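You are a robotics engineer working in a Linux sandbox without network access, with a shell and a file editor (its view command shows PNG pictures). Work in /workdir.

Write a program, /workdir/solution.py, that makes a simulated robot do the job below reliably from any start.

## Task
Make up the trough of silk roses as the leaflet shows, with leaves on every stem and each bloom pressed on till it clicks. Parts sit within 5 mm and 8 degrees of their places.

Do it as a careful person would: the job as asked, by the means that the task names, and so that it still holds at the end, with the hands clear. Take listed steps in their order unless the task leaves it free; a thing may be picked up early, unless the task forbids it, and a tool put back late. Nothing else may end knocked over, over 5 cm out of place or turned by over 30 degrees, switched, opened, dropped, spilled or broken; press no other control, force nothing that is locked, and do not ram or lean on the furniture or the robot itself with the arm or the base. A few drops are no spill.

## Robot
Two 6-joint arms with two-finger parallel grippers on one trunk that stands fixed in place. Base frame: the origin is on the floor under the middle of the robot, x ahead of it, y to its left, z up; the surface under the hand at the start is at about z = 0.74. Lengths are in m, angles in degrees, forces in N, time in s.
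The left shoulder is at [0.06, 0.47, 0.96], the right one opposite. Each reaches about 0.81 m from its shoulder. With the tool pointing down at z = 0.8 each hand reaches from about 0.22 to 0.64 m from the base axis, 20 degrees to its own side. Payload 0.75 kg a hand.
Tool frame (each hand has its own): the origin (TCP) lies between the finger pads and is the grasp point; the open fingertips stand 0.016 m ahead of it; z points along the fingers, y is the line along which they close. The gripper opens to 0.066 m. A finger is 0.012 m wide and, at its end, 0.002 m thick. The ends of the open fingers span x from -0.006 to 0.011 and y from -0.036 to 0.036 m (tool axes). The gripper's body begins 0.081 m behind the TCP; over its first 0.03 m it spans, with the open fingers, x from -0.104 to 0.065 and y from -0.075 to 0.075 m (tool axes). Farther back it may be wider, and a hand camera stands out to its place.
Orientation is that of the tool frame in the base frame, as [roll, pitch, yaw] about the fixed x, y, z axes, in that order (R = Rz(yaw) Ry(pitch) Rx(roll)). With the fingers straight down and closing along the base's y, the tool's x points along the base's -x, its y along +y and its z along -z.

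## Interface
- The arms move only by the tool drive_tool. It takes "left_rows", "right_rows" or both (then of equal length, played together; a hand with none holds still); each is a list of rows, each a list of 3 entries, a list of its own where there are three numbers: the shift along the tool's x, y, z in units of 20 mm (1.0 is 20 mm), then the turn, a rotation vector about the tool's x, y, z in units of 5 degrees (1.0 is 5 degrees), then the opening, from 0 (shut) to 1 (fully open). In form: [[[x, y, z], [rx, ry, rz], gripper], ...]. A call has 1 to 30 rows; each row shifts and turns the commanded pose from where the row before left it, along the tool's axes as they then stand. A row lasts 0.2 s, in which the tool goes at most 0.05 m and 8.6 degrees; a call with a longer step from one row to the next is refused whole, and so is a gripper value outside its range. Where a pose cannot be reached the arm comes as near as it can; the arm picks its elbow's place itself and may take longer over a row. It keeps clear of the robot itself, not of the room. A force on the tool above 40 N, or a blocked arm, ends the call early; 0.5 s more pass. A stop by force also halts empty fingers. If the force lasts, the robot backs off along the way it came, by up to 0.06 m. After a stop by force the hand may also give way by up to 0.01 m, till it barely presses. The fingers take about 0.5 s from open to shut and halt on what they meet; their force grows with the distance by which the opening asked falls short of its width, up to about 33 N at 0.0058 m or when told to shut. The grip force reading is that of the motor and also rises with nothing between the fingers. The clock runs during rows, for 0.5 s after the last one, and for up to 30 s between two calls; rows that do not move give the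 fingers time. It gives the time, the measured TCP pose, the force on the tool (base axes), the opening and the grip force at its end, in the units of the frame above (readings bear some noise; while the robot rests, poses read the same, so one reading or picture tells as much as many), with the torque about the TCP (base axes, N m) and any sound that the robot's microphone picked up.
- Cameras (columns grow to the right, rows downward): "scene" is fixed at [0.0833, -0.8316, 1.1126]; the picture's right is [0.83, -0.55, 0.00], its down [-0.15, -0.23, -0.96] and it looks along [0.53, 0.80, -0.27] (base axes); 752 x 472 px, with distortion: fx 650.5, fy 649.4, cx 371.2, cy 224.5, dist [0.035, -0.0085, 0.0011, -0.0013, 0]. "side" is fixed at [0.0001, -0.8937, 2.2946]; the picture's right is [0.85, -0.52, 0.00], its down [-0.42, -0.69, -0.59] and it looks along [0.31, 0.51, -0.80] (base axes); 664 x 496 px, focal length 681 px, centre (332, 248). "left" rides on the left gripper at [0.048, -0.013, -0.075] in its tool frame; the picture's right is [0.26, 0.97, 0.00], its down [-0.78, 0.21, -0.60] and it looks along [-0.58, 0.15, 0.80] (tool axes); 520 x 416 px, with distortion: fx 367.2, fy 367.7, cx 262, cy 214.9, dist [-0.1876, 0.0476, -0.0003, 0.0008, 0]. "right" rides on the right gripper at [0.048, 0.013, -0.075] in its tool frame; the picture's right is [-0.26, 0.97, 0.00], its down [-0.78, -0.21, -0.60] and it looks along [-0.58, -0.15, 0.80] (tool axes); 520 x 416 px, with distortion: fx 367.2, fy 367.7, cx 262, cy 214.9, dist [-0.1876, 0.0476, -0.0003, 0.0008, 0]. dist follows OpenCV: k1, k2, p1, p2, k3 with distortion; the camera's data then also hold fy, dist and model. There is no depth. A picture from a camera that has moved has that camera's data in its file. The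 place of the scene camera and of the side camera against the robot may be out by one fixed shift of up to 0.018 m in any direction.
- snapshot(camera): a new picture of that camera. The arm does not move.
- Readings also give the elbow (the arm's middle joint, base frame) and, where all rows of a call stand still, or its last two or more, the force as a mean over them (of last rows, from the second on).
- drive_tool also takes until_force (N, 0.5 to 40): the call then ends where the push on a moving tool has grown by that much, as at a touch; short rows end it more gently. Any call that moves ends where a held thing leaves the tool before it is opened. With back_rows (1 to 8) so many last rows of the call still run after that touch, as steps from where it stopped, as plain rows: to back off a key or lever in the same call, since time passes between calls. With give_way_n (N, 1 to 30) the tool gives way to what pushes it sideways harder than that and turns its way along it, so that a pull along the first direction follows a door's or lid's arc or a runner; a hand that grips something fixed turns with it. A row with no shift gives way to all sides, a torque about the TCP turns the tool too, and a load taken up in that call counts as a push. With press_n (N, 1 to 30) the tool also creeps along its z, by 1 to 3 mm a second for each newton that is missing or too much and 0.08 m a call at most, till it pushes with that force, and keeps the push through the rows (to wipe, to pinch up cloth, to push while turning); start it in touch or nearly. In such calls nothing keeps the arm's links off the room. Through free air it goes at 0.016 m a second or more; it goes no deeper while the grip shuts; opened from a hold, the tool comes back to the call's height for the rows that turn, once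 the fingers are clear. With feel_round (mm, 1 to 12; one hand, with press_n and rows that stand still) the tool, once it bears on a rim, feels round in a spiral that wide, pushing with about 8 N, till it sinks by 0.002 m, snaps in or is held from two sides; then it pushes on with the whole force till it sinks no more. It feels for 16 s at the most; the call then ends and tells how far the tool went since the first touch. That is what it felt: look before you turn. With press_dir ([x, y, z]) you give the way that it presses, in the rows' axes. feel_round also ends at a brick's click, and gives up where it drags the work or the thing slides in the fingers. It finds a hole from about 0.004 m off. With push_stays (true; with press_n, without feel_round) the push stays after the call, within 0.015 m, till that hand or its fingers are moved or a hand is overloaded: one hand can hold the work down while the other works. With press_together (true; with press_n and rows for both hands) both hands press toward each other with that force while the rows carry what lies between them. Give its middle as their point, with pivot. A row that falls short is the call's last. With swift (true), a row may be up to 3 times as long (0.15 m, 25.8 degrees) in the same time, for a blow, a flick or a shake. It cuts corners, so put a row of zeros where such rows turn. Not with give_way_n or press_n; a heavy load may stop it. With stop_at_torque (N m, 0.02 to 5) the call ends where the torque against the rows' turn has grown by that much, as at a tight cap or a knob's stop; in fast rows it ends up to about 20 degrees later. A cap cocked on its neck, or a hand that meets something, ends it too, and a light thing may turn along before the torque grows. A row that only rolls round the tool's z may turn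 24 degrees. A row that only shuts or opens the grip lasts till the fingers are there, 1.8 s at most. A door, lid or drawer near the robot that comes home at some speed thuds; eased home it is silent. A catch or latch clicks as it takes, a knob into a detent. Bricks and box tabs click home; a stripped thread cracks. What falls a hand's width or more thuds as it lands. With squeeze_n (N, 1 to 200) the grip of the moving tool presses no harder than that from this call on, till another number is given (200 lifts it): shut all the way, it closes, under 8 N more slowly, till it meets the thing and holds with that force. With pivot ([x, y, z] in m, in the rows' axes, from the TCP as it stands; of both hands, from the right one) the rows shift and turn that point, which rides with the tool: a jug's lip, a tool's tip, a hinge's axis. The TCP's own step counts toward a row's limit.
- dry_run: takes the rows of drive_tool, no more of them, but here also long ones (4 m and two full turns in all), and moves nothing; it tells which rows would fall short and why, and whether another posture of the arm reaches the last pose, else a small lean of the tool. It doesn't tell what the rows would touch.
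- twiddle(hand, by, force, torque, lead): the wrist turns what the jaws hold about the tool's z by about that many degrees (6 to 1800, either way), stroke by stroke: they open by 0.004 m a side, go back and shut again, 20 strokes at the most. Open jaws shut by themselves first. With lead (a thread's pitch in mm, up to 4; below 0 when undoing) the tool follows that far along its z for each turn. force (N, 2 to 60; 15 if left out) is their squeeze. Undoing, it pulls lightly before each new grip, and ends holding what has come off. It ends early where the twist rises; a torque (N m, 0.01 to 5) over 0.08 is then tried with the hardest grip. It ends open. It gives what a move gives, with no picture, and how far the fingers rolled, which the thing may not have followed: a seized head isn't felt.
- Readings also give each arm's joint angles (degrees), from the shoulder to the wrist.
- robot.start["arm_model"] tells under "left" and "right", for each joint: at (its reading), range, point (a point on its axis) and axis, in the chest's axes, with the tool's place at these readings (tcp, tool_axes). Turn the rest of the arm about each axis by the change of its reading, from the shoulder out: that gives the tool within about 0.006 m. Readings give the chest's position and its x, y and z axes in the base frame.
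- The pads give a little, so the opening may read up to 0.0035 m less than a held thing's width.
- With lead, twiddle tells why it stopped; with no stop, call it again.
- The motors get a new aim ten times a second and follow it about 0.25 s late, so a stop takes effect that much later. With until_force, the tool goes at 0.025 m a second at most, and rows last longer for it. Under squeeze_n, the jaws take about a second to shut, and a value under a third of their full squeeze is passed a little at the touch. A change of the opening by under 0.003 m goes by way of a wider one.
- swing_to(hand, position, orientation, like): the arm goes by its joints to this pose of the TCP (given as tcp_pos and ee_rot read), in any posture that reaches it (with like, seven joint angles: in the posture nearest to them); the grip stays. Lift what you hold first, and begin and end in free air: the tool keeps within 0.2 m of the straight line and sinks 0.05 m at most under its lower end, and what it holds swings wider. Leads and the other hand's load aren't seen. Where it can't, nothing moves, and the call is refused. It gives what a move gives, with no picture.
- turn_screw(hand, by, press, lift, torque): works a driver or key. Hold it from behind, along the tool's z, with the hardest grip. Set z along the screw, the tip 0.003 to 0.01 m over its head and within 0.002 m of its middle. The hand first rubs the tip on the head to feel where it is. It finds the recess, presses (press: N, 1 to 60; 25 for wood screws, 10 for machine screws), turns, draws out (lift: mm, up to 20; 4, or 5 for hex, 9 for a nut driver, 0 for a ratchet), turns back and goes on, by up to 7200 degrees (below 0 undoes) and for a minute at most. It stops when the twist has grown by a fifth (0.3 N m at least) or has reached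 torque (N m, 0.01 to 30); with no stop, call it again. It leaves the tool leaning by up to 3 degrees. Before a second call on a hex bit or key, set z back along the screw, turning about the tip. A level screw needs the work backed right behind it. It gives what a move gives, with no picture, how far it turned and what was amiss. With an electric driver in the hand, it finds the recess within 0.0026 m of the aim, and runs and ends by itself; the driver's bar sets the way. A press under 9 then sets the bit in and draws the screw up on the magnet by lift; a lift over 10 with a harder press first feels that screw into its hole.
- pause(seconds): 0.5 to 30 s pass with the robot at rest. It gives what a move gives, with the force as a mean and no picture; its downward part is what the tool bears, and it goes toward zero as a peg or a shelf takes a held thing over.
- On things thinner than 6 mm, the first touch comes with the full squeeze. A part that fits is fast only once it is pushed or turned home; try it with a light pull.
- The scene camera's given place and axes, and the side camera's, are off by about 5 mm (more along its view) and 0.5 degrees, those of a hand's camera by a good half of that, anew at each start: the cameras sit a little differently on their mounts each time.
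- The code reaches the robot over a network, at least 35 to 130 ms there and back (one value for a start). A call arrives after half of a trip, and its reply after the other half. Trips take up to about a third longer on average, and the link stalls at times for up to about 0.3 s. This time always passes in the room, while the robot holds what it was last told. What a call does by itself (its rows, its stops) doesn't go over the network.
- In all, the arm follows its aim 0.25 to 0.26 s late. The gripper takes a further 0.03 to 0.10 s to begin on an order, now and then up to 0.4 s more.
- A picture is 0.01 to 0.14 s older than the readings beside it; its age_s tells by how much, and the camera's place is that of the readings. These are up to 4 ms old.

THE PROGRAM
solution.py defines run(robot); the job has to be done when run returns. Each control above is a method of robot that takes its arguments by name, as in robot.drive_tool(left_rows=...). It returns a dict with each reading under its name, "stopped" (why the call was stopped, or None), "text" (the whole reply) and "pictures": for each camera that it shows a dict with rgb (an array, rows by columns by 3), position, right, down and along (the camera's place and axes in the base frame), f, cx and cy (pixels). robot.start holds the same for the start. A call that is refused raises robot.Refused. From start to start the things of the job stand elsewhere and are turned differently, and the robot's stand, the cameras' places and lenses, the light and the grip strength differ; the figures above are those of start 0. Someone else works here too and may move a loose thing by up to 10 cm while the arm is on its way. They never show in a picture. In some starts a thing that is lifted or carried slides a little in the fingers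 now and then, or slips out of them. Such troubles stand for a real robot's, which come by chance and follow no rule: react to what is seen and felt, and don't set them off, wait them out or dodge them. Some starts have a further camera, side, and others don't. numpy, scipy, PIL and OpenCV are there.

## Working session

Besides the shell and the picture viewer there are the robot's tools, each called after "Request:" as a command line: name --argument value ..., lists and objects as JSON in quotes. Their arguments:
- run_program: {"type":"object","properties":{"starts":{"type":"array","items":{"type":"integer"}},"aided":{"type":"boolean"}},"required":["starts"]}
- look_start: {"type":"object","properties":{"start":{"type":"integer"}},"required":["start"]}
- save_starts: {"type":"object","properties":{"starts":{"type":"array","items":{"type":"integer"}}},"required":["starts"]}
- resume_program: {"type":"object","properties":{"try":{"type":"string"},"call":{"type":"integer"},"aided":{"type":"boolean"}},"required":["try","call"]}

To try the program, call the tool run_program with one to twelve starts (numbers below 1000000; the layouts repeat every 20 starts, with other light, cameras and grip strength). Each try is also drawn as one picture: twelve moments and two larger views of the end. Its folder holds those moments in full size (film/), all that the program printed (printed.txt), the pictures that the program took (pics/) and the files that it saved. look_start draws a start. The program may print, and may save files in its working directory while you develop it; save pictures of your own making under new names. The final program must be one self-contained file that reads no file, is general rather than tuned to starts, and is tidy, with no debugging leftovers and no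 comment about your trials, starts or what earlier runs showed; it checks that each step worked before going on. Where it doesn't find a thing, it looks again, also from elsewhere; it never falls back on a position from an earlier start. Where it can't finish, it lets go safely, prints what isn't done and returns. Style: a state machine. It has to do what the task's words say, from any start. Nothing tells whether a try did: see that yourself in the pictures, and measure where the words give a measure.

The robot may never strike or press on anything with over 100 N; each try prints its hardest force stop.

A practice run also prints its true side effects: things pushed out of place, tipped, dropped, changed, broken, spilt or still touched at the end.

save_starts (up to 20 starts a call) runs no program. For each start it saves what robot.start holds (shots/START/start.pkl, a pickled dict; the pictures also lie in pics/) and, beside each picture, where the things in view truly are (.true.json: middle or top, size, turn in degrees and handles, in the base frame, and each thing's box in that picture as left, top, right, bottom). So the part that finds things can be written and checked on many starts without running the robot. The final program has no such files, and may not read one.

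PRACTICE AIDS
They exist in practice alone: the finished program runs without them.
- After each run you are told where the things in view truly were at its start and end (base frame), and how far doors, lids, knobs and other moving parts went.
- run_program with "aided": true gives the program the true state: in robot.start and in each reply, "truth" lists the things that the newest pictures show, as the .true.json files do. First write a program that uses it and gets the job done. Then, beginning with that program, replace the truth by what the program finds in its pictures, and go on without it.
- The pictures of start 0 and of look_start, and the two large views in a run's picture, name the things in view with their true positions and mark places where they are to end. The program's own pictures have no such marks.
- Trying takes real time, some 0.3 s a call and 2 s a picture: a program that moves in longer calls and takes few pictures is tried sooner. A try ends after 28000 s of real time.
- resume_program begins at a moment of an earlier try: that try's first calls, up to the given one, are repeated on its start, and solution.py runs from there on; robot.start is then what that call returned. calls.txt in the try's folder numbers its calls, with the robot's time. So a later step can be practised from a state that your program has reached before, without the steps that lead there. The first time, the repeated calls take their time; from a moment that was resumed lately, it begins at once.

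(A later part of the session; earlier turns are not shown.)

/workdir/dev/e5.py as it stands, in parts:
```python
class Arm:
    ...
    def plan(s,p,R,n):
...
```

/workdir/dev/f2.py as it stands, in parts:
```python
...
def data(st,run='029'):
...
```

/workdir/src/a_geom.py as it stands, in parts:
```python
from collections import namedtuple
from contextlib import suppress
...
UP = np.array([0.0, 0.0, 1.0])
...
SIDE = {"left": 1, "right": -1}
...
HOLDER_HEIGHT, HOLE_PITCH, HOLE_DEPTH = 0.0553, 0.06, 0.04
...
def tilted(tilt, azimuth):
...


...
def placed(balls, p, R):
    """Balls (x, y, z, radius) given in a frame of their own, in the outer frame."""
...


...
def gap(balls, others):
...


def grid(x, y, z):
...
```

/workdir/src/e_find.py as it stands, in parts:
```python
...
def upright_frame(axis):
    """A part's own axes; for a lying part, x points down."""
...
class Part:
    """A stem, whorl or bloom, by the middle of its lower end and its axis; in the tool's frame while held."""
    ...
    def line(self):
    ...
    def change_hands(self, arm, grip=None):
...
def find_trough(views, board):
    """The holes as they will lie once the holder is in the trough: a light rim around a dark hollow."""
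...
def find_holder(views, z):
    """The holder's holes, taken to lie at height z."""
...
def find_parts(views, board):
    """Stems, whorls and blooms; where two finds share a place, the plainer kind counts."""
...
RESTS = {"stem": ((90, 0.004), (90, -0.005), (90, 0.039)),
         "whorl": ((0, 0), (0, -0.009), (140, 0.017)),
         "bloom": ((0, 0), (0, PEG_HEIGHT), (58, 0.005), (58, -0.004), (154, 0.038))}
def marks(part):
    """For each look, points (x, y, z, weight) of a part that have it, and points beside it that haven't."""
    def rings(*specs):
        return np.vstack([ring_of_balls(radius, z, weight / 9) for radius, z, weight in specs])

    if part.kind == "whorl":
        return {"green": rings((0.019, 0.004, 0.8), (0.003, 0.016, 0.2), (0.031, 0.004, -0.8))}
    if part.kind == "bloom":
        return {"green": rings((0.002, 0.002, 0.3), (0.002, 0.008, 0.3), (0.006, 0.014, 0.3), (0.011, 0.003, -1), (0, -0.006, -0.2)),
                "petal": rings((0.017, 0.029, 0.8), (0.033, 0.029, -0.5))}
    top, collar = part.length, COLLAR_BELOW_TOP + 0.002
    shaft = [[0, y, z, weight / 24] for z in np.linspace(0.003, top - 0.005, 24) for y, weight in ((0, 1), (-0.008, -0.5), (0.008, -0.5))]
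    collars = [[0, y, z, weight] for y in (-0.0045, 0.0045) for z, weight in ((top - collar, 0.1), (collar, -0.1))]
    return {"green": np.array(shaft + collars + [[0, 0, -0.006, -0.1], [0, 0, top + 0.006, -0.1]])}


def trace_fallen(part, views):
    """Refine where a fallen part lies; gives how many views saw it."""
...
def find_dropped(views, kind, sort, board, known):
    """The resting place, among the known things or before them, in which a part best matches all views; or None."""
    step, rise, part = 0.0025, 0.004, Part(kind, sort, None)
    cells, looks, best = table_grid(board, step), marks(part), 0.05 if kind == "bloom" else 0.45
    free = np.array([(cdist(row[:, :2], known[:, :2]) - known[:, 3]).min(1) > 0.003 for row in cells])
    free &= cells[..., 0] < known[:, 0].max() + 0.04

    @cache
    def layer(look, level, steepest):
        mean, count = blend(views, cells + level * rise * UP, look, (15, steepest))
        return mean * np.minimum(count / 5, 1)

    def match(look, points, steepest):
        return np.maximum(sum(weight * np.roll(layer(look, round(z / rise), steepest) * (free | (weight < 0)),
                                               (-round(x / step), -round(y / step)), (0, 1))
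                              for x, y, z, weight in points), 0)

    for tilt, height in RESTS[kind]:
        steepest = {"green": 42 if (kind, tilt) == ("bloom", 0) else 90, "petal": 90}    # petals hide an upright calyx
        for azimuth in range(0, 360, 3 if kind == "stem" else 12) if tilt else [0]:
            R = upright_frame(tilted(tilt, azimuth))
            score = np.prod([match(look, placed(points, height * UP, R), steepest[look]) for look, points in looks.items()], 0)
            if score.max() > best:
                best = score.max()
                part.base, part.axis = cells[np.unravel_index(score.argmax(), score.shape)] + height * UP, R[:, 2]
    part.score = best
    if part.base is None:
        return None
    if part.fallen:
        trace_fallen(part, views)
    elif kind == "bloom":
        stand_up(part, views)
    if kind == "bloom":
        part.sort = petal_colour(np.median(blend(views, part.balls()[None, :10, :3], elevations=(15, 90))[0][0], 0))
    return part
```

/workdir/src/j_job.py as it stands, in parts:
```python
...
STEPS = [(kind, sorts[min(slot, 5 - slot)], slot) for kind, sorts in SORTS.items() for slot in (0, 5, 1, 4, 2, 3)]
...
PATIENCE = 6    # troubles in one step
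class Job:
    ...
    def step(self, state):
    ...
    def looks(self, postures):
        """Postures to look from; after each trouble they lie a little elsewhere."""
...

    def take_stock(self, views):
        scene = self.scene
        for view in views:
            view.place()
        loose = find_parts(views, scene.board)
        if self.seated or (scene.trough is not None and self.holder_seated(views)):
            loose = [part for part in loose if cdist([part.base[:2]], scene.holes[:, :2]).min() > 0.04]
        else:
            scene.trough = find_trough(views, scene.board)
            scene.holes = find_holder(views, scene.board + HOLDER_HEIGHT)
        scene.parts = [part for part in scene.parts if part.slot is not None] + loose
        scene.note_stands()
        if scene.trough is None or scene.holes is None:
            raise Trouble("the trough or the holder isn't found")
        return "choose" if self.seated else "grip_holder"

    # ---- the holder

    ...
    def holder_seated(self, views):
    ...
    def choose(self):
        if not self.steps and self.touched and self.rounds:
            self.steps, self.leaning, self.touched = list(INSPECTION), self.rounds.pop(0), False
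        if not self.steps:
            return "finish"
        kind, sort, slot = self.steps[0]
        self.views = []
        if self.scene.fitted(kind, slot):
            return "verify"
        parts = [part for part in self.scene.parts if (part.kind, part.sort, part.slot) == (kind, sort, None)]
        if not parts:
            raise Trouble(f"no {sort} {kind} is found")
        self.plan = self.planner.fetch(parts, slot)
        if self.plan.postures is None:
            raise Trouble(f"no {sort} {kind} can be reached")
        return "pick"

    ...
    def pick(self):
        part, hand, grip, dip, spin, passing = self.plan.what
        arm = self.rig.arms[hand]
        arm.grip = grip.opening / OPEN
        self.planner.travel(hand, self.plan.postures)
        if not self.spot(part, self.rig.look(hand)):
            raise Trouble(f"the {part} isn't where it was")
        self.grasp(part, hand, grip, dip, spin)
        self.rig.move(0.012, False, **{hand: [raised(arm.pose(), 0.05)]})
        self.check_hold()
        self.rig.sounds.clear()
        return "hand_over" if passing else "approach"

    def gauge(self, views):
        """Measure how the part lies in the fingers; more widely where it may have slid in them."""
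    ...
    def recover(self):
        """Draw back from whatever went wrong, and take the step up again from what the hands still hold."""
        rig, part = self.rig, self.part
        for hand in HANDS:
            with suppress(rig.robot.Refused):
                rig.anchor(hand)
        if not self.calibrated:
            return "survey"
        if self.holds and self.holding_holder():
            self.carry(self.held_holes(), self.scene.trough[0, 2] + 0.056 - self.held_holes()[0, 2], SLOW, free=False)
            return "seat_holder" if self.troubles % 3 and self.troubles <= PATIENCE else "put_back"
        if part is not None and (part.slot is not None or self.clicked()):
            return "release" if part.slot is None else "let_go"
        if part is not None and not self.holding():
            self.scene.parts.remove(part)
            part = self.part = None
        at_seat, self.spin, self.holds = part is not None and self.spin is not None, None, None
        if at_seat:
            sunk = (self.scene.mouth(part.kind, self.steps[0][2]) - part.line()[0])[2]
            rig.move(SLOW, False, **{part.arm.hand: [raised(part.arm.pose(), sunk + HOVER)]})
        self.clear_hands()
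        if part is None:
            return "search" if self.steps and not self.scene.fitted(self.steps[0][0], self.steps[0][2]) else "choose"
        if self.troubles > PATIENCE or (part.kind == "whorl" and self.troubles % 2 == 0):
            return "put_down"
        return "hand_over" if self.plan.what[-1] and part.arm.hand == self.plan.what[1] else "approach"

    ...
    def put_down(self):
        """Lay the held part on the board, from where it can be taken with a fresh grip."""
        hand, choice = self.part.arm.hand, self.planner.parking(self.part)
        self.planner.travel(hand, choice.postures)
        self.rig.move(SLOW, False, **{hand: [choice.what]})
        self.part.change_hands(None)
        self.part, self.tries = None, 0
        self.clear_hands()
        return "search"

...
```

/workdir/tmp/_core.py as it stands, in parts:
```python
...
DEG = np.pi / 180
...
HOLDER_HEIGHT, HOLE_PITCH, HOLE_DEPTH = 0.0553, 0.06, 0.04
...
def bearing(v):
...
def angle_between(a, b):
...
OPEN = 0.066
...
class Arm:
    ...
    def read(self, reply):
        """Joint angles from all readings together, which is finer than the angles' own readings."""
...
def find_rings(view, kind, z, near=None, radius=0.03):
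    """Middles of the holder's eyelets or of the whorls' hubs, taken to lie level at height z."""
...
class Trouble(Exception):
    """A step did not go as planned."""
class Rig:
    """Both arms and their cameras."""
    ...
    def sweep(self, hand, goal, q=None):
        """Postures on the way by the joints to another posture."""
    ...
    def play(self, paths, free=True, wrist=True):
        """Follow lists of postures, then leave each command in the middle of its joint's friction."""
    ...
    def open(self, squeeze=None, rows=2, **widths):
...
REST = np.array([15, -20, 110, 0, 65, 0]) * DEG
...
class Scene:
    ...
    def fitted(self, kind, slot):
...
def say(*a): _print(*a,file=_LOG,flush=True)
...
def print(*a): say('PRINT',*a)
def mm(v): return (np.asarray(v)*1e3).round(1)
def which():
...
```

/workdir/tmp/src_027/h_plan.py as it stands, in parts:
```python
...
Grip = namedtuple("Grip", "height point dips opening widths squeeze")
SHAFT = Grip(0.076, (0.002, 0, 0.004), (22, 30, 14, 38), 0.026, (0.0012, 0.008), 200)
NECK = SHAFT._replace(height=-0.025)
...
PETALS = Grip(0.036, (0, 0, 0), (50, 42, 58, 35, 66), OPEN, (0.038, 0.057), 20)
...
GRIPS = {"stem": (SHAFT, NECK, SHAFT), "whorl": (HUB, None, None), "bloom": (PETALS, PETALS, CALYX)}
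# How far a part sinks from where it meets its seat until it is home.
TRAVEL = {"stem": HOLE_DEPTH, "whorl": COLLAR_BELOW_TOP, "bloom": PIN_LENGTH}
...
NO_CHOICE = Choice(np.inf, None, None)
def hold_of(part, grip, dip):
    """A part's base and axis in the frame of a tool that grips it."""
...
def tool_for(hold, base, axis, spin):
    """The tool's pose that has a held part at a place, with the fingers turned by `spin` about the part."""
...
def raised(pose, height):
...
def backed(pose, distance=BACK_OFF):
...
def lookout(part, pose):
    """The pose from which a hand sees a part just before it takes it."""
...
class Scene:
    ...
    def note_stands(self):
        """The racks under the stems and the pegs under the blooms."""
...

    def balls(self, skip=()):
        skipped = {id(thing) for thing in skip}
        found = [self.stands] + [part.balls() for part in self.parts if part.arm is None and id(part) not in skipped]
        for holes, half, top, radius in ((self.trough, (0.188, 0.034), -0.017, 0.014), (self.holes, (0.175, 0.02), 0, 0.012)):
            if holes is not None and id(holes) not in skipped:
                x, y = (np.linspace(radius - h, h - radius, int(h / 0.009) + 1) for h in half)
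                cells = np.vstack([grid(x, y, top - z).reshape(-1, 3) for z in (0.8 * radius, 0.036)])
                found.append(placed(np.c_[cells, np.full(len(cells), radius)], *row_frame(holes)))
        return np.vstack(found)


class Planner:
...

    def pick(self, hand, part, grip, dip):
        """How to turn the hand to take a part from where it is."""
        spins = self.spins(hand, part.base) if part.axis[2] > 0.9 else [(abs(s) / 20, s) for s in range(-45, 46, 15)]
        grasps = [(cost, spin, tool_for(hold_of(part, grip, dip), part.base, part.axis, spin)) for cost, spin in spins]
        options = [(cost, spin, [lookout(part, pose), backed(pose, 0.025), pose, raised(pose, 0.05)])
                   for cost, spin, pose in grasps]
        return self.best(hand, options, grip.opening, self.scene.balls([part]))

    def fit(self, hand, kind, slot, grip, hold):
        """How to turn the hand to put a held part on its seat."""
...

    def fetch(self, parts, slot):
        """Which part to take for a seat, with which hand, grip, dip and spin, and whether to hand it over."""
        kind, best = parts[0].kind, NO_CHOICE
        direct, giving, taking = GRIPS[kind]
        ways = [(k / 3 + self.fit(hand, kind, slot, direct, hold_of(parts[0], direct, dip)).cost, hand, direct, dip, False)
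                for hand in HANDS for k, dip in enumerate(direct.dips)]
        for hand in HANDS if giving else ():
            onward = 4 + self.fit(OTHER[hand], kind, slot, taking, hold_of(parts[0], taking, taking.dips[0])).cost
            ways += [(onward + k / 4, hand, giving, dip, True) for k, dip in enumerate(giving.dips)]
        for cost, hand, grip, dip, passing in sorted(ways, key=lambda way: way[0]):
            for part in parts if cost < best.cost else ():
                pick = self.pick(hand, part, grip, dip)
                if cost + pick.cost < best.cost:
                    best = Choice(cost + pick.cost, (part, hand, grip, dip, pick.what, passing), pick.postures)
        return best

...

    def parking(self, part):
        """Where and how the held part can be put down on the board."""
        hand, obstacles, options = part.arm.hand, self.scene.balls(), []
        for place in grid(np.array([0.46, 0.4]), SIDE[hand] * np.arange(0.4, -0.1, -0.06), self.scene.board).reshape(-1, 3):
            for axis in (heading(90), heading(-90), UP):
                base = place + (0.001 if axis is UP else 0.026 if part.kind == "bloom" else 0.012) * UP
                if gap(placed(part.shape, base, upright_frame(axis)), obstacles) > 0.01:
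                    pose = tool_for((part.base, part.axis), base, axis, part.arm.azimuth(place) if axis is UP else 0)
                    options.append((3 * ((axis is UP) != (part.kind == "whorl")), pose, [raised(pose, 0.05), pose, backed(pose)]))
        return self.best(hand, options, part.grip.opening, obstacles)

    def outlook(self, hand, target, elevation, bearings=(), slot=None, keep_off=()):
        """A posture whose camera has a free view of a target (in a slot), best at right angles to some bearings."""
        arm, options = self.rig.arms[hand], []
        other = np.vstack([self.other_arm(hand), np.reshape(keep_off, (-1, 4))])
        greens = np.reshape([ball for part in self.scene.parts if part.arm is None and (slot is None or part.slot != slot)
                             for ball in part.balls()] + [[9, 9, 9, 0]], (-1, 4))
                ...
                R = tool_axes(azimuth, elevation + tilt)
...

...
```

```bash
cd /workdir && python - <<'EOF'
p='src/e_find.py'; s=open(p).read()
old=s[s.index("    def match(look, points, steepest):"):s.index("            if score.max() > best:")]
new='''    def match(look, points, shaded):
        """A calyx under its petals shows only in low views, and faintly."""
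        total = sum(weight * np.roll(layer(look, round(z / rise), 42 if shaded else 90) * (free | (weight < 0)),
                                     (-round(x / step), -round(y / step)), (0, 1)) for x, y, z, weight in points)
        return np.maximum(total, 0) + 0.1 * shaded

    for tilt, height in RESTS[kind]:
        for azimuth in range(0, 360, 3 if kind == "stem" else 12) if tilt else [0]:
            R = upright_frame(tilted(tilt, azimuth))
            score = np.prod([match(look, placed(points, height * UP, R), (kind, tilt, look) == ("bloom", 0, "green"))
                             for look, points in looks.items()], 0)
'''
s=s.replace(old,new).replace('0.05 if kind == "bloom"','0.065 if kind == "bloom"')
open(p,'w').write(s)

p='src/h_plan.py'; s=open(p).read()
s=s.replace('''# How far a part sinks''','''# A lying stem is taken with the very fingertips; what lies upside down is first taken by its rim and turned over.
LYING_GRIPS = (*(grip._replace(point=(0.002, 0, 0.0125), dips=(0, 8)) for grip in (SHAFT, NECK)), SHAFT)
TURNING = {"bloom": PETALS._replace(height=0.031, dips=(-25, -35, -45)),
           "whorl": Grip(0.002, (0, 0, 0.004), (-5, -15, -25), OPEN, (0.03, 0.056), 6)}
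# How far a part sinks''')
old=s[s.index("    def pick(self, hand, part, grip, dip):"):s.index("        options = [(cost, spin, [lookout(part, pose)")]
new='''    def pick(self, hand, part, grip, dip):
        """How to turn the hand to take a part from where it is; beside the board it may reach as much lower as the part lies."""
        spins = [(abs(spin) / 8, spin) for spin in range(-30, 31, 10)] if part.fallen else self.spins(hand, part.base)
        base = part.base + max(self.scene.board - (part.balls() @ [0, 0, 1, -1]).min(), 0) * UP * part.fallen
        grasps = [(cost, spin, tool_for(hold_of(part, grip, dip), base, part.axis, spin)) for cost, spin in spins]
'''
s=s.replace(old,new)
old=s[s.index("    def fetch(self, parts, slot):"):s.index("        for hand in HANDS if giving else ():")]
new='''    def fetch(self, parts, slot):
        """Which part to take for a seat, with which hand, grip, dip and spin, and the state that follows."""
        kind, best = parts[0].kind, NO_CHOICE
        direct, giving, taking = LYING_GRIPS if kind == "stem" and parts[0].fallen else GRIPS[kind]
        ways = [(k / 3 + self.fit(hand, kind, slot, direct, hold_of(parts[0], direct, dip)).cost, hand, direct, dip, "approach")
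                for hand in HANDS for k, dip in enumerate(direct.dips)]
'''
s=s.replace(old,new)
s=s.replace('''giving, dip, True) for k, dip in enumerate(giving.dips)]
        for cost, hand, grip, dip, passing in sorted''','''giving, dip, "hand_over") for k, dip in enumerate(giving.dips)]
        if parts[0].axis[2] < -0.5:
            ways = [(k, hand, TURNING[kind], dip, "put_down") for hand in HANDS for k, dip in enumerate(TURNING[kind].dips)]
        for cost, hand, grip, dip, then in sorted''')
s=s.replace("(part, hand, grip, dip, pick.what, passing)","(part, hand, grip, dip, pick.what, then)")
old=s[s.index("    def parking(self, part):"):s.index("    def outlook(")]
new='''    def parking(self, part):
        """Where and how the held part can be put down on the board, best in one of its resting poses."""
        hand, obstacles, options = part.arm.hand, self.scene.balls(), []
        for place in grid(np.array([0.47, 0.43]), SIDE[hand] * np.arange(0.36, -0.05, -0.08), 0).reshape(-1, 3):
            for cost, tilt in enumerate(PARKING_TILTS[part.kind]):
                for azimuth in part.arm.azimuth(place) + np.arange(0, 360, 45) if tilt else [0]:
                    axis = tilted(tilt, azimuth)
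                    balls = placed(part.shape, place, upright_frame(axis))
                    base = place + (self.scene.board + 0.001 - (balls @ [0, 0, 1, -1]).min()) * UP
                    if (room := gap(balls + np.r_[base - place, 0], obstacles)) > 0.01:
                        pose = tool_for((part.base, part.axis), base, axis, 0 if tilt else part.arm.azimuth(place))
                        options.append((3 * cost + 0.05 / room, pose, [raised(pose, 0.05), pose, backed(pose)]))
        return self.best(hand, options, part.grip.opening, obstacles)

'''
s=s.replace(old,new)
s=s.replace('''# How far a part sinks''','''PARKING_TILTS = {"stem": (90, 75, 60), "whorl": (0, 35, 55), "bloom": (58, 75, 90)}
# How far a part sinks''')
s=s.replace('''    def balls(self, skip=()):''','''    def lacking(self):
        """The kinds and sorts of which fewer are known than the leaflet asks for."""
        return Counter(step[:2] for step in STEPS) - Counter((part.kind, part.sort) for part in self.parts)

    def balls(self, skip=()):''')
open(p,'w').write(s)
p='src/a_geom.py'; s=open(p).read()
s=s.replace("from collections import namedtuple","from collections import Counter, namedtuple")
open(p,'w').write(s)

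p='src/j_job.py'; s=open(p).read()
old=s[s.index("    def take_stock(self, views):"):s.index("        if scene.trough is None or scene.holes is None:")]
new='''    def take_stock(self, views):
        scene = self.scene
        for view in views:
            view.place()
        loose = find_parts(views, scene.board)
        if self.seated or (scene.trough is not None and self.holder_seated(views)):
            loose = [part for part in loose if cdist([part.base[:2]], scene.holes[:, :2]).min() > 0.04
                     and (part.kind != "bloom" or cdist([part.base], scene.stands[:, :3]).min() < 0.006)]
        else:
            scene.trough = find_trough(views, scene.board)
            scene.holes = find_holder(views, scene.board + HOLDER_HEIGHT)
        scene.parts = [part for part in scene.parts if part.slot is not None] + loose
        scene.note_stands()
        for kind, sort in scene.lacking().elements() if self.seated else ():
            if part := find_dropped(views, kind, sort, scene.board, scene.balls()):
                scene.parts.append(part)
'''
s=s.replace(old,new)
s=s.replace("self.plan = self.planner.fetch(parts, slot)","self.plan = self.planner.fetch([part for part in parts if part.fallen][:1] or parts, slot)")
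s=s.replace('''        if part.kind == "whorl":
            hubs = find_rings(view, "bore"''','''        if part.fallen:
            return trace_fallen(part, [view]) > 0
        if part.kind == "whorl":
            hubs = find_rings(view, "bore"''')
s=s.replace("part, hand, grip, dip, spin, passing = self.plan.what","part, hand, grip, dip, spin, then = self.plan.what")
s=s.replace('''        return "hand_over" if passing else "approach"

    def gauge''','''        return then

    def gauge''')
s=s.replace('''        return "hand_over" if self.plan.what[-1] and part.arm.hand == self.plan.what[1] else "approach"''','''        return self.plan.what[-1] if part.arm.hand == self.plan.what[1] else "approach"''')
s=s.replace('''        if self.troubles > PATIENCE or (part.kind == "whorl" and self.troubles % 2 == 0):''','''        if self.troubles > PATIENCE or self.troubles % 3 == 2:''')
open(p,'w').write(s)
EOF
cd dev; (python f6.py b 0 1 2 > ../tmp/o0.txt &  python f6.py b 3 4 5 > ../tmp/o3.txt; wait); cat ../tmp/o0.txt ../tmp/o3.txt | cut -c1-130;  (python f6.py s 0 1 2 > ../tmp/o0.txt &  python f6.py s 3 4 5 > ../tmp/o3.txt; wait); cat ../tmp/o0.txt ../tmp/o3.txt | cut -c1-130; cat fake.py
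```

```text
0 cream bloom 0.157 [ 471.2 -121.5   36.9] 153 115 27s ([-1.3, 0.1, 0.5], 154, -120.0, 'cream rose bloom')
0 cream bloom 0.126 [ 418.3 -161.4    0. ] 0 81 21s 
0 cream bloom 0.078 [351.3 315.3  -6.1] 58 328 23s 
0 bloom None
1 pink bloom 0.188 [ 526.1 -290.2    4.7] 58 7 26s 
1 cream bloom 0.157 [ 511.8 -140.7    0. ] 0 345 17s ([1.2, 0.7, 0.6], 0, -127.0, 'cream rose bloom')
1 red bloom 0.079 [ 472.5 -317.5    0. ] 0 0 22s ([0.5, 1.5, 0.6], 0, -30.0, 'red rose bloom')
1 bloom None
2 pink bloom 0.228 [466.8 -30.4   5.1] 58 324 22s 
2 cream bloom 0.156 [ 509.2 -172.4    0. ] 0 68 19s ([0.8, 0.4, 0.5], 0, -115.0, 'cream rose bloom')
2 cream bloom 0.145 [ 483.1 -237.9    5. ] 58 283 18s 
2 red bloom 0.079 [ 526.1 -281.1    5.2] 58 224 17s ([0.4, -0.8, -1.0], 59, 179.0, 'red rose bloom')
2 bloom None
3 pink bloom 0.158 [ 512.7 -168.1    0. ] 0 354 23s 
3 cream bloom 0.148 [ 640.5 -209.8    5.9] 58 2 23s ([1.0, -1.7, -1.6], 58, -118.0, 'cream rose bloom')
3 cream bloom 0.117 [ 558.8 -196.7   37.9] 153 319 22s 
3 red bloom 0.074 [ 506.8 -287.6    0. ] 0 350 20s ([2.2, 1.6, 0.5], 0, 22.0, 'red rose bloom')
3 bloom None
4 cream bloom 0.271 [ 512.  -127.6   37. ] 154 230 25s ([-3.3, -5.5, 0.5], 154, -4.0, 'cream rose bloom')
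4 red bloom 0.212 [419.3 -98.1   4.6] 58 15 19s ([-2.2, -5.4, 0.6], 58, -159.0, 'red rose bloom')
4 pink bloom 0.164 [ 564.6 -291.4    0. ] 0 222 19s 
4 cream bloom 0.141 [ 518.8 -188.2    0.7] 59 187 24s 
4 bloom None
5 red bloom 0.321 [ 467.  -291.7   37.2] 153 181 20s ([-0.7, -0.2, 0.1], 154, -57.0, 'red rose bloom')
5 cream bloom 0.165 [ 516.2 -203.6   36.9] 154 35 19s 
5 cream bloom 0.148 [ 509.7 -153.6    0. ] 0 84 18s ([1.3, -0.4, 0.5], 0, -113.0, 'cream rose bloom')
5 pink bloom 0.137 [ 451. -108.    0.] 0 161 17s 
5 bloom None
0 long stem 0.484 [498.1 223.3   2.2] 90 349 13s 
0 stem None
1 long stem 0.581 [572.7 283.5   1.8] 89 247 13s ([-5.4, -12.1, 1.6], 88, -34.0, 'short stem')
1 stem None
2 long stem 0.844 [524.  113.7   3.1] 90 174 13s ([-0.1, -0.1, 0.2], 90, -96.0, 'long stem')
2 medium stem 0.934 [495.7 265.7   2.2] 88 136 12s ([-9.3, 9.2, 0.5], 88, -133.0, 'short stem')
2 short stem 0.64 [515.6 202.    2.8] 88 360 12s ([14.9, -1.0, -0.1], 89, -91.0, 'medium stem')
3 long stem 0.927 [339.2 114.9   0.7] 88 319 13s ([-1.0, 0.6, 0.7], 88, 47.0, 'long stem')
3 medium stem 0.969 [516.9 345.9   3.2] 89 222 13s ([-0.2, -0.2, 0.4], 89, -52.0, 'medium stem')
3 short stem 1.053 [418.4 327.3   3.1] 89 38 11s ([0.1, -0.4, 0.1], 88, -53.0, 'short stem')
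4 long stem 0.663 [381.3 208.8   2.7] 86 306 13s ([-4.2, -1.1, 0.2], 93, -148.0, 'long stem')
4 medium stem 0.593 [522.2 227.6   2.1] 89 249 11s 
4 stem None
5 long stem 0.886 [317.2 188.6   2.4] 90 4 13s ([-1.4, 0.2, 0.3], 90, -86.0, 'long stem')
5 medium stem 0.846 [573.2 210.9   2.9] 89 142 12s ([-11.7, 9.0, 0.4], 88, 62.0, 'short stem')
5 short stem 0.455 [ 458.7 -183.6    4. ] 89 238 11s 
"""Kinematic stand-in: runs the job from a saved state with the pictures bypassed."""
from lib import *
import _core as C
class Fake:
    class Refused(Exception): pass
    def __init__(s,job):
        import copy
        s.job=job; s.A={h:copy.deepcopy(a) for h,a in job.rig.arms.items()}; s.t=0; s.start={}; s.worst={}
    def reply(s,text=''):
        r=dict(t=round(s.t,1),stopped=None,text=text,truth=[])
        for h,a in s.A.items():
            p,R=a.chain(a.q)[:2]; q=np.zeros(7); q[JOINTS]=a.q/DEG; w=a.grip*.066; J=s.job
            if a.grip==0:
                if J.holds: w=.04
                elif J.steps[0][0]=='bloom': w=.011 if R[2,2]>0 else .048
                else: w=.004 if J.steps[0][0]=='stem' else .012
            r.update({h+'_tcp_pos':p,h+'_ee_rot':Rotation.from_matrix(R).as_euler('xyz',degrees=True),h+'_joint angles':q,h+'_gripper_width':w,h+'_wrist_force':[0,0,0],h+'_grip_force':0})
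        return r
    def go(s,a,p,R):
        c,e=a.solve(p,R,a.command,true=False); assert e<.003,('reach',a.hand,p)
        if np.abs(c-a.command).max()>25*DEG: say('joint jump',a.hand,(a.command/DEG).round(),(c/DEG).round())
        a.command=c; a.commanded=p,R
        for _ in range(2): a.q=np.clip(a.q,c-a.lead(a.q,np.ones(6)),c-a.lead(a.q,-np.ones(6)))
    def drive_tool(s,left_rows=None,right_rows=None,**kw):
        n=len(left_rows or right_rows); assert n<=30
        for k in range(n):
            for h,rows in(('left',left_rows),('right',right_rows)):
                if not rows: continue
                a=s.A[h]; d,w,g=rows[k]; assert np.linalg.norm(d)<=2.5 and np.linalg.norm(w)<=1.72; p,R=a.commanded; s.go(a,p+R@d*.02,R@rot(np.array(w)*5*DEG)); a.grip=g
        s.t+=.2*n+.6; return s.reply()
    def swing_to(s,hand,position,orientation,like=None):
        a=s.A[hand]; a.command=np.array(like)[JOINTS]*DEG; s.go(a,np.array(position),Rotation.from_euler('xyz',orientation,degrees=True).as_matrix()); return s.reply()
    def pause(s,seconds): return s.reply()
def bypass():
    C.Rig.look=lambda rig,h:type('V',(),dict(p=rig.arms[h].camera(rig.arms[h].q)[0])); C.sight_rose=lambda s,hole,v,c:(s.put(hole-HOLE_DEPTH*UP,unit([.02*np.random.rand()*2,.01,1]) if c else UP),len(v))[1]; C.sight_part=lambda *a:[1]; C.adjust_row=lambda v,h,s:(h,6); C.Job.spot=lambda *a:True; C.Job.gauge=lambda *a:None; C.Job.sight_stem=lambda *a:[1]
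    C.Rig.heard=lambda rig,*w:'snap' in w and rig.robot.r.job.spin is not None and rig.robot.r.job.part.line()[0][2]<rig.robot.r.job.scene.mouth('bloom',rig.robot.r.job.steps[0][2])[2]-.01
if __name__=='__main__':
    f=sorted(glob.glob(rundir(sys.argv[1])+f'/s_{int(sys.argv[2]):04d}_*'))[0]; job=load_job(f); os.chdir('/workdir/tmp/off'); [os.remove(x) for x in glob.glob('s_*')]
    job.scene.parts=[p for p in job.scene.parts if not(p.kind=='bloom' and p.base[1]>0)]; job.scene.note_stands(); job.steps=list(STEPS); job.views=[]; job.calibrated=True; job.rounds=list(LEANING[:2]); job.leaning=np.inf; job.touched=True; job.bias=np.zeros(3)
    job.rig.robot=Spy(Fake(job)); bypass()
    try: job.work(os.path.basename(f)[7:-4])
    finally: os.system('grep -v "align->\\|press->\\|release->\\|verify->" /workdir/tmp/off/log.txt | cut -c1-150')
```

```bash
cd /workdir && python - <<'EOF'
p='src/e_find.py'; s=open(p).read()
s=s.replace("+ 0.1 * shaded","+ 0.08 * shaded").replace('0.065 if kind == "bloom"','0.055 if kind == "bloom"')
open(p,'w').write(s)
p='src/j_job.py'; s=open(p).read()
s=s.replace('''        self.part.change_hands(None)
        self.part, self.tries = None, 0
''','''        self.troubles += self.part.grip in TURNING.values()
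        self.part.change_hands(None)
        self.part, self.tries = None, 0
''')
open(p,'w').write(s)
EOF
cat > dev/x9.py <<'EOF'
# inject slips: open the fingers somewhere on a carry
_rng=np.random.default_rng(which()+SEED if 'SEED' in globals() else which())
_todo={STEPS[k] for k in [*_rng.choice(6,2,replace=False),6+_rng.choice(6),*(12+_rng.choice(6,3,replace=False))]}
_follow=Rig.follow; _job=[None]
def follow(rig,hand,way):
    job=_job[0]
    if job and job.part is not None and job.part.arm is rig.arms[hand] and job.steps[0] in _todo and _state[0] in('approach','hand_over'):
        _todo.discard(job.steps[0]); arm=rig.arms[hand]; path=[]
        for a,b in zip(way,way[1:]):
            if a[4]*b[4]<=0: break
            path+=rig.sweep(hand,b,a)
        if path: rig.play({hand:path[:max(1,int(len(path)*_rng.uniform(.25,.85)))]})
        say('INJECT',job.steps[0],job.part.line()[0].round(3)); rig.open(**{hand:OPEN if job.part.grip==PETALS else .03}); rig.open(**{hand:0}); raise Trouble('the held thing left the tool')
    _follow(rig,hand,way)
Rig.follow=follow
def STOP(job,state):
    _job[0]=job; job.rounds=[]
    if state=='choose':
        for p in job.scene.parts:
            if hasattr(p,'score') and p.slot is None and not hasattr(p,'said'): p.said=1; say('FOUND',p,round(p.score,2),mm(p.base-job.scene.board*UP),round(angle_between(p.axis,UP)),round(bearing(p.axis)))
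    return state=='recover' and job.troubles>4
EOF
dev/mk.sh dev/x9.py; cd dev; cat > f7.py <<'EOF'
from f2 import *
# reachability of lying parts
job,V,T=data(3); S=job.scene; pl=job.planner
for a in job.rig.arms.values(): a.q=REST.copy()
print((job.rig.arms['left'].limits/DEG).round().tolist())
for kind,sort,slot,c,tilt,h in [('stem','medium',1,[.46,.15],90,.004),('stem','medium',4,[.46,.15],90,.004),('stem','short',5,[.45,-.1],90,.004),('bloom','cream',5,[.48,-.15],58,.005),('bloom','cream',0,[.48,-.15],58,.005),('bloom','cream',0,[.48,.1],58,.005),('bloom','cream',5,[.48,-.15],154,.038),('whorl','leaf',5,[.48,-.15],140,.017)]:
    out=[]; t0=time.time()
    if kind!='stem' and not S.fitted('stem',slot):
        st=Part('stem','short',S.holes[slot]-HOLE_DEPTH*UP); st.slot=slot; S.parts.append(st)
    for az in range(0,360,45):
        p=Part(kind,sort,None,tilted(tilt,az)); p.base=np.r_[c,S.board+h]-p.axis*[1,1,0]*p.length/2; S.parts.append(p)
        ch=pl.fetch([p],slot); w=ch.what; t=f'{ch.cost:.0f}{w[1][0]}{w[3]}/{w[4]}{w[5][0]}' if w else '-'
        if w and w[5]=='put_down':
            arm=job.rig.arms[w[1]]; p.arm,p.grip=arm,w[2]; p.base,p.axis=hold_of(p,w[2],w[3]); k=pl.parking(p); t+=f'>{k.cost:.0f}'+(f':{angle_between(k.what[1]@p.axis,UP):.0f}' if k.what else '')
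        out.append(t); S.parts.remove(p)
    print(kind,slot,c,tilt,out,f'{(time.time()-t0)/8:.1f}s')
EOF
python f7.py
```

```text
[[-175.0, 175.0], [-104.0, 70.0], [2.0, 178.0], [-175.0, 175.0], [-105.0, 126.0], [-175.0, 175.0]]
stem 1 [0.46, 0.15] 90 ['19l8/0a', '19l8/0a', '20l8/0a', '26l8/10a', '19l8/0a', '19l8/0a', '19l8/0a', '19l8/0a'] 0.3s
stem 4 [0.46, 0.15] 90 ['28l0/0h', '45l0/10h', '23l8/0h', '29l8/10h', '23l8/0h', '23l8/0h', '24l0/0h', '-'] 0.3s
stem 5 [0.45, -0.1] 90 ['22r8/0a', '22r8/0a', '22r8/0a', '22r8/0a', '22r8/0a', '-', '23r8/0a', '22r8/0a'] 0.3s
bloom 5 [0.48, -0.15] 58 ['23r50/20a', '4r35/0a', '3r42/0a', '1r50/0a', '2r50/0a', '3r58/0a', '2r50/0a', '4r35/0a'] 0.4s
bloom 0 [0.48, -0.15] 58 ['27r50/20h', '8r35/0h', '7r42/0h', '6r50/0h', '6r50/0h', '7r58/0h', '7r50/0h', '8r35/0h'] 0.4s
bloom 0 [0.48, 0.1] 58 ['5l35/-10a', '8l35/-10a', '2l50/0a', '4l58/10a', '1l50/0a', '1l50/0a', '5l35/10a', '-'] 0.4s
bloom 5 [0.48, -0.15] 154 ['33r-45/10p>6:75', '-', '24r-45/0p>6:75', '11r-25/0p>3:58', '12r-25/0p>3:58', '19r-25/-10p>3:58', '19r-35/0p>6:75', '32r-45/10p>6:75'] 0.4s
whorl 5 [0.48, -0.15] 140 ['15r-25/20p>11:55', '-', '7r-25/-10p>11:55', '2r-5/0p>9:55', '2r-5/0p>9:55', '5r-25/0p>11:55', '5r-15/0p>9:55', '8r-25/10p>11:55'] 0.5s
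```

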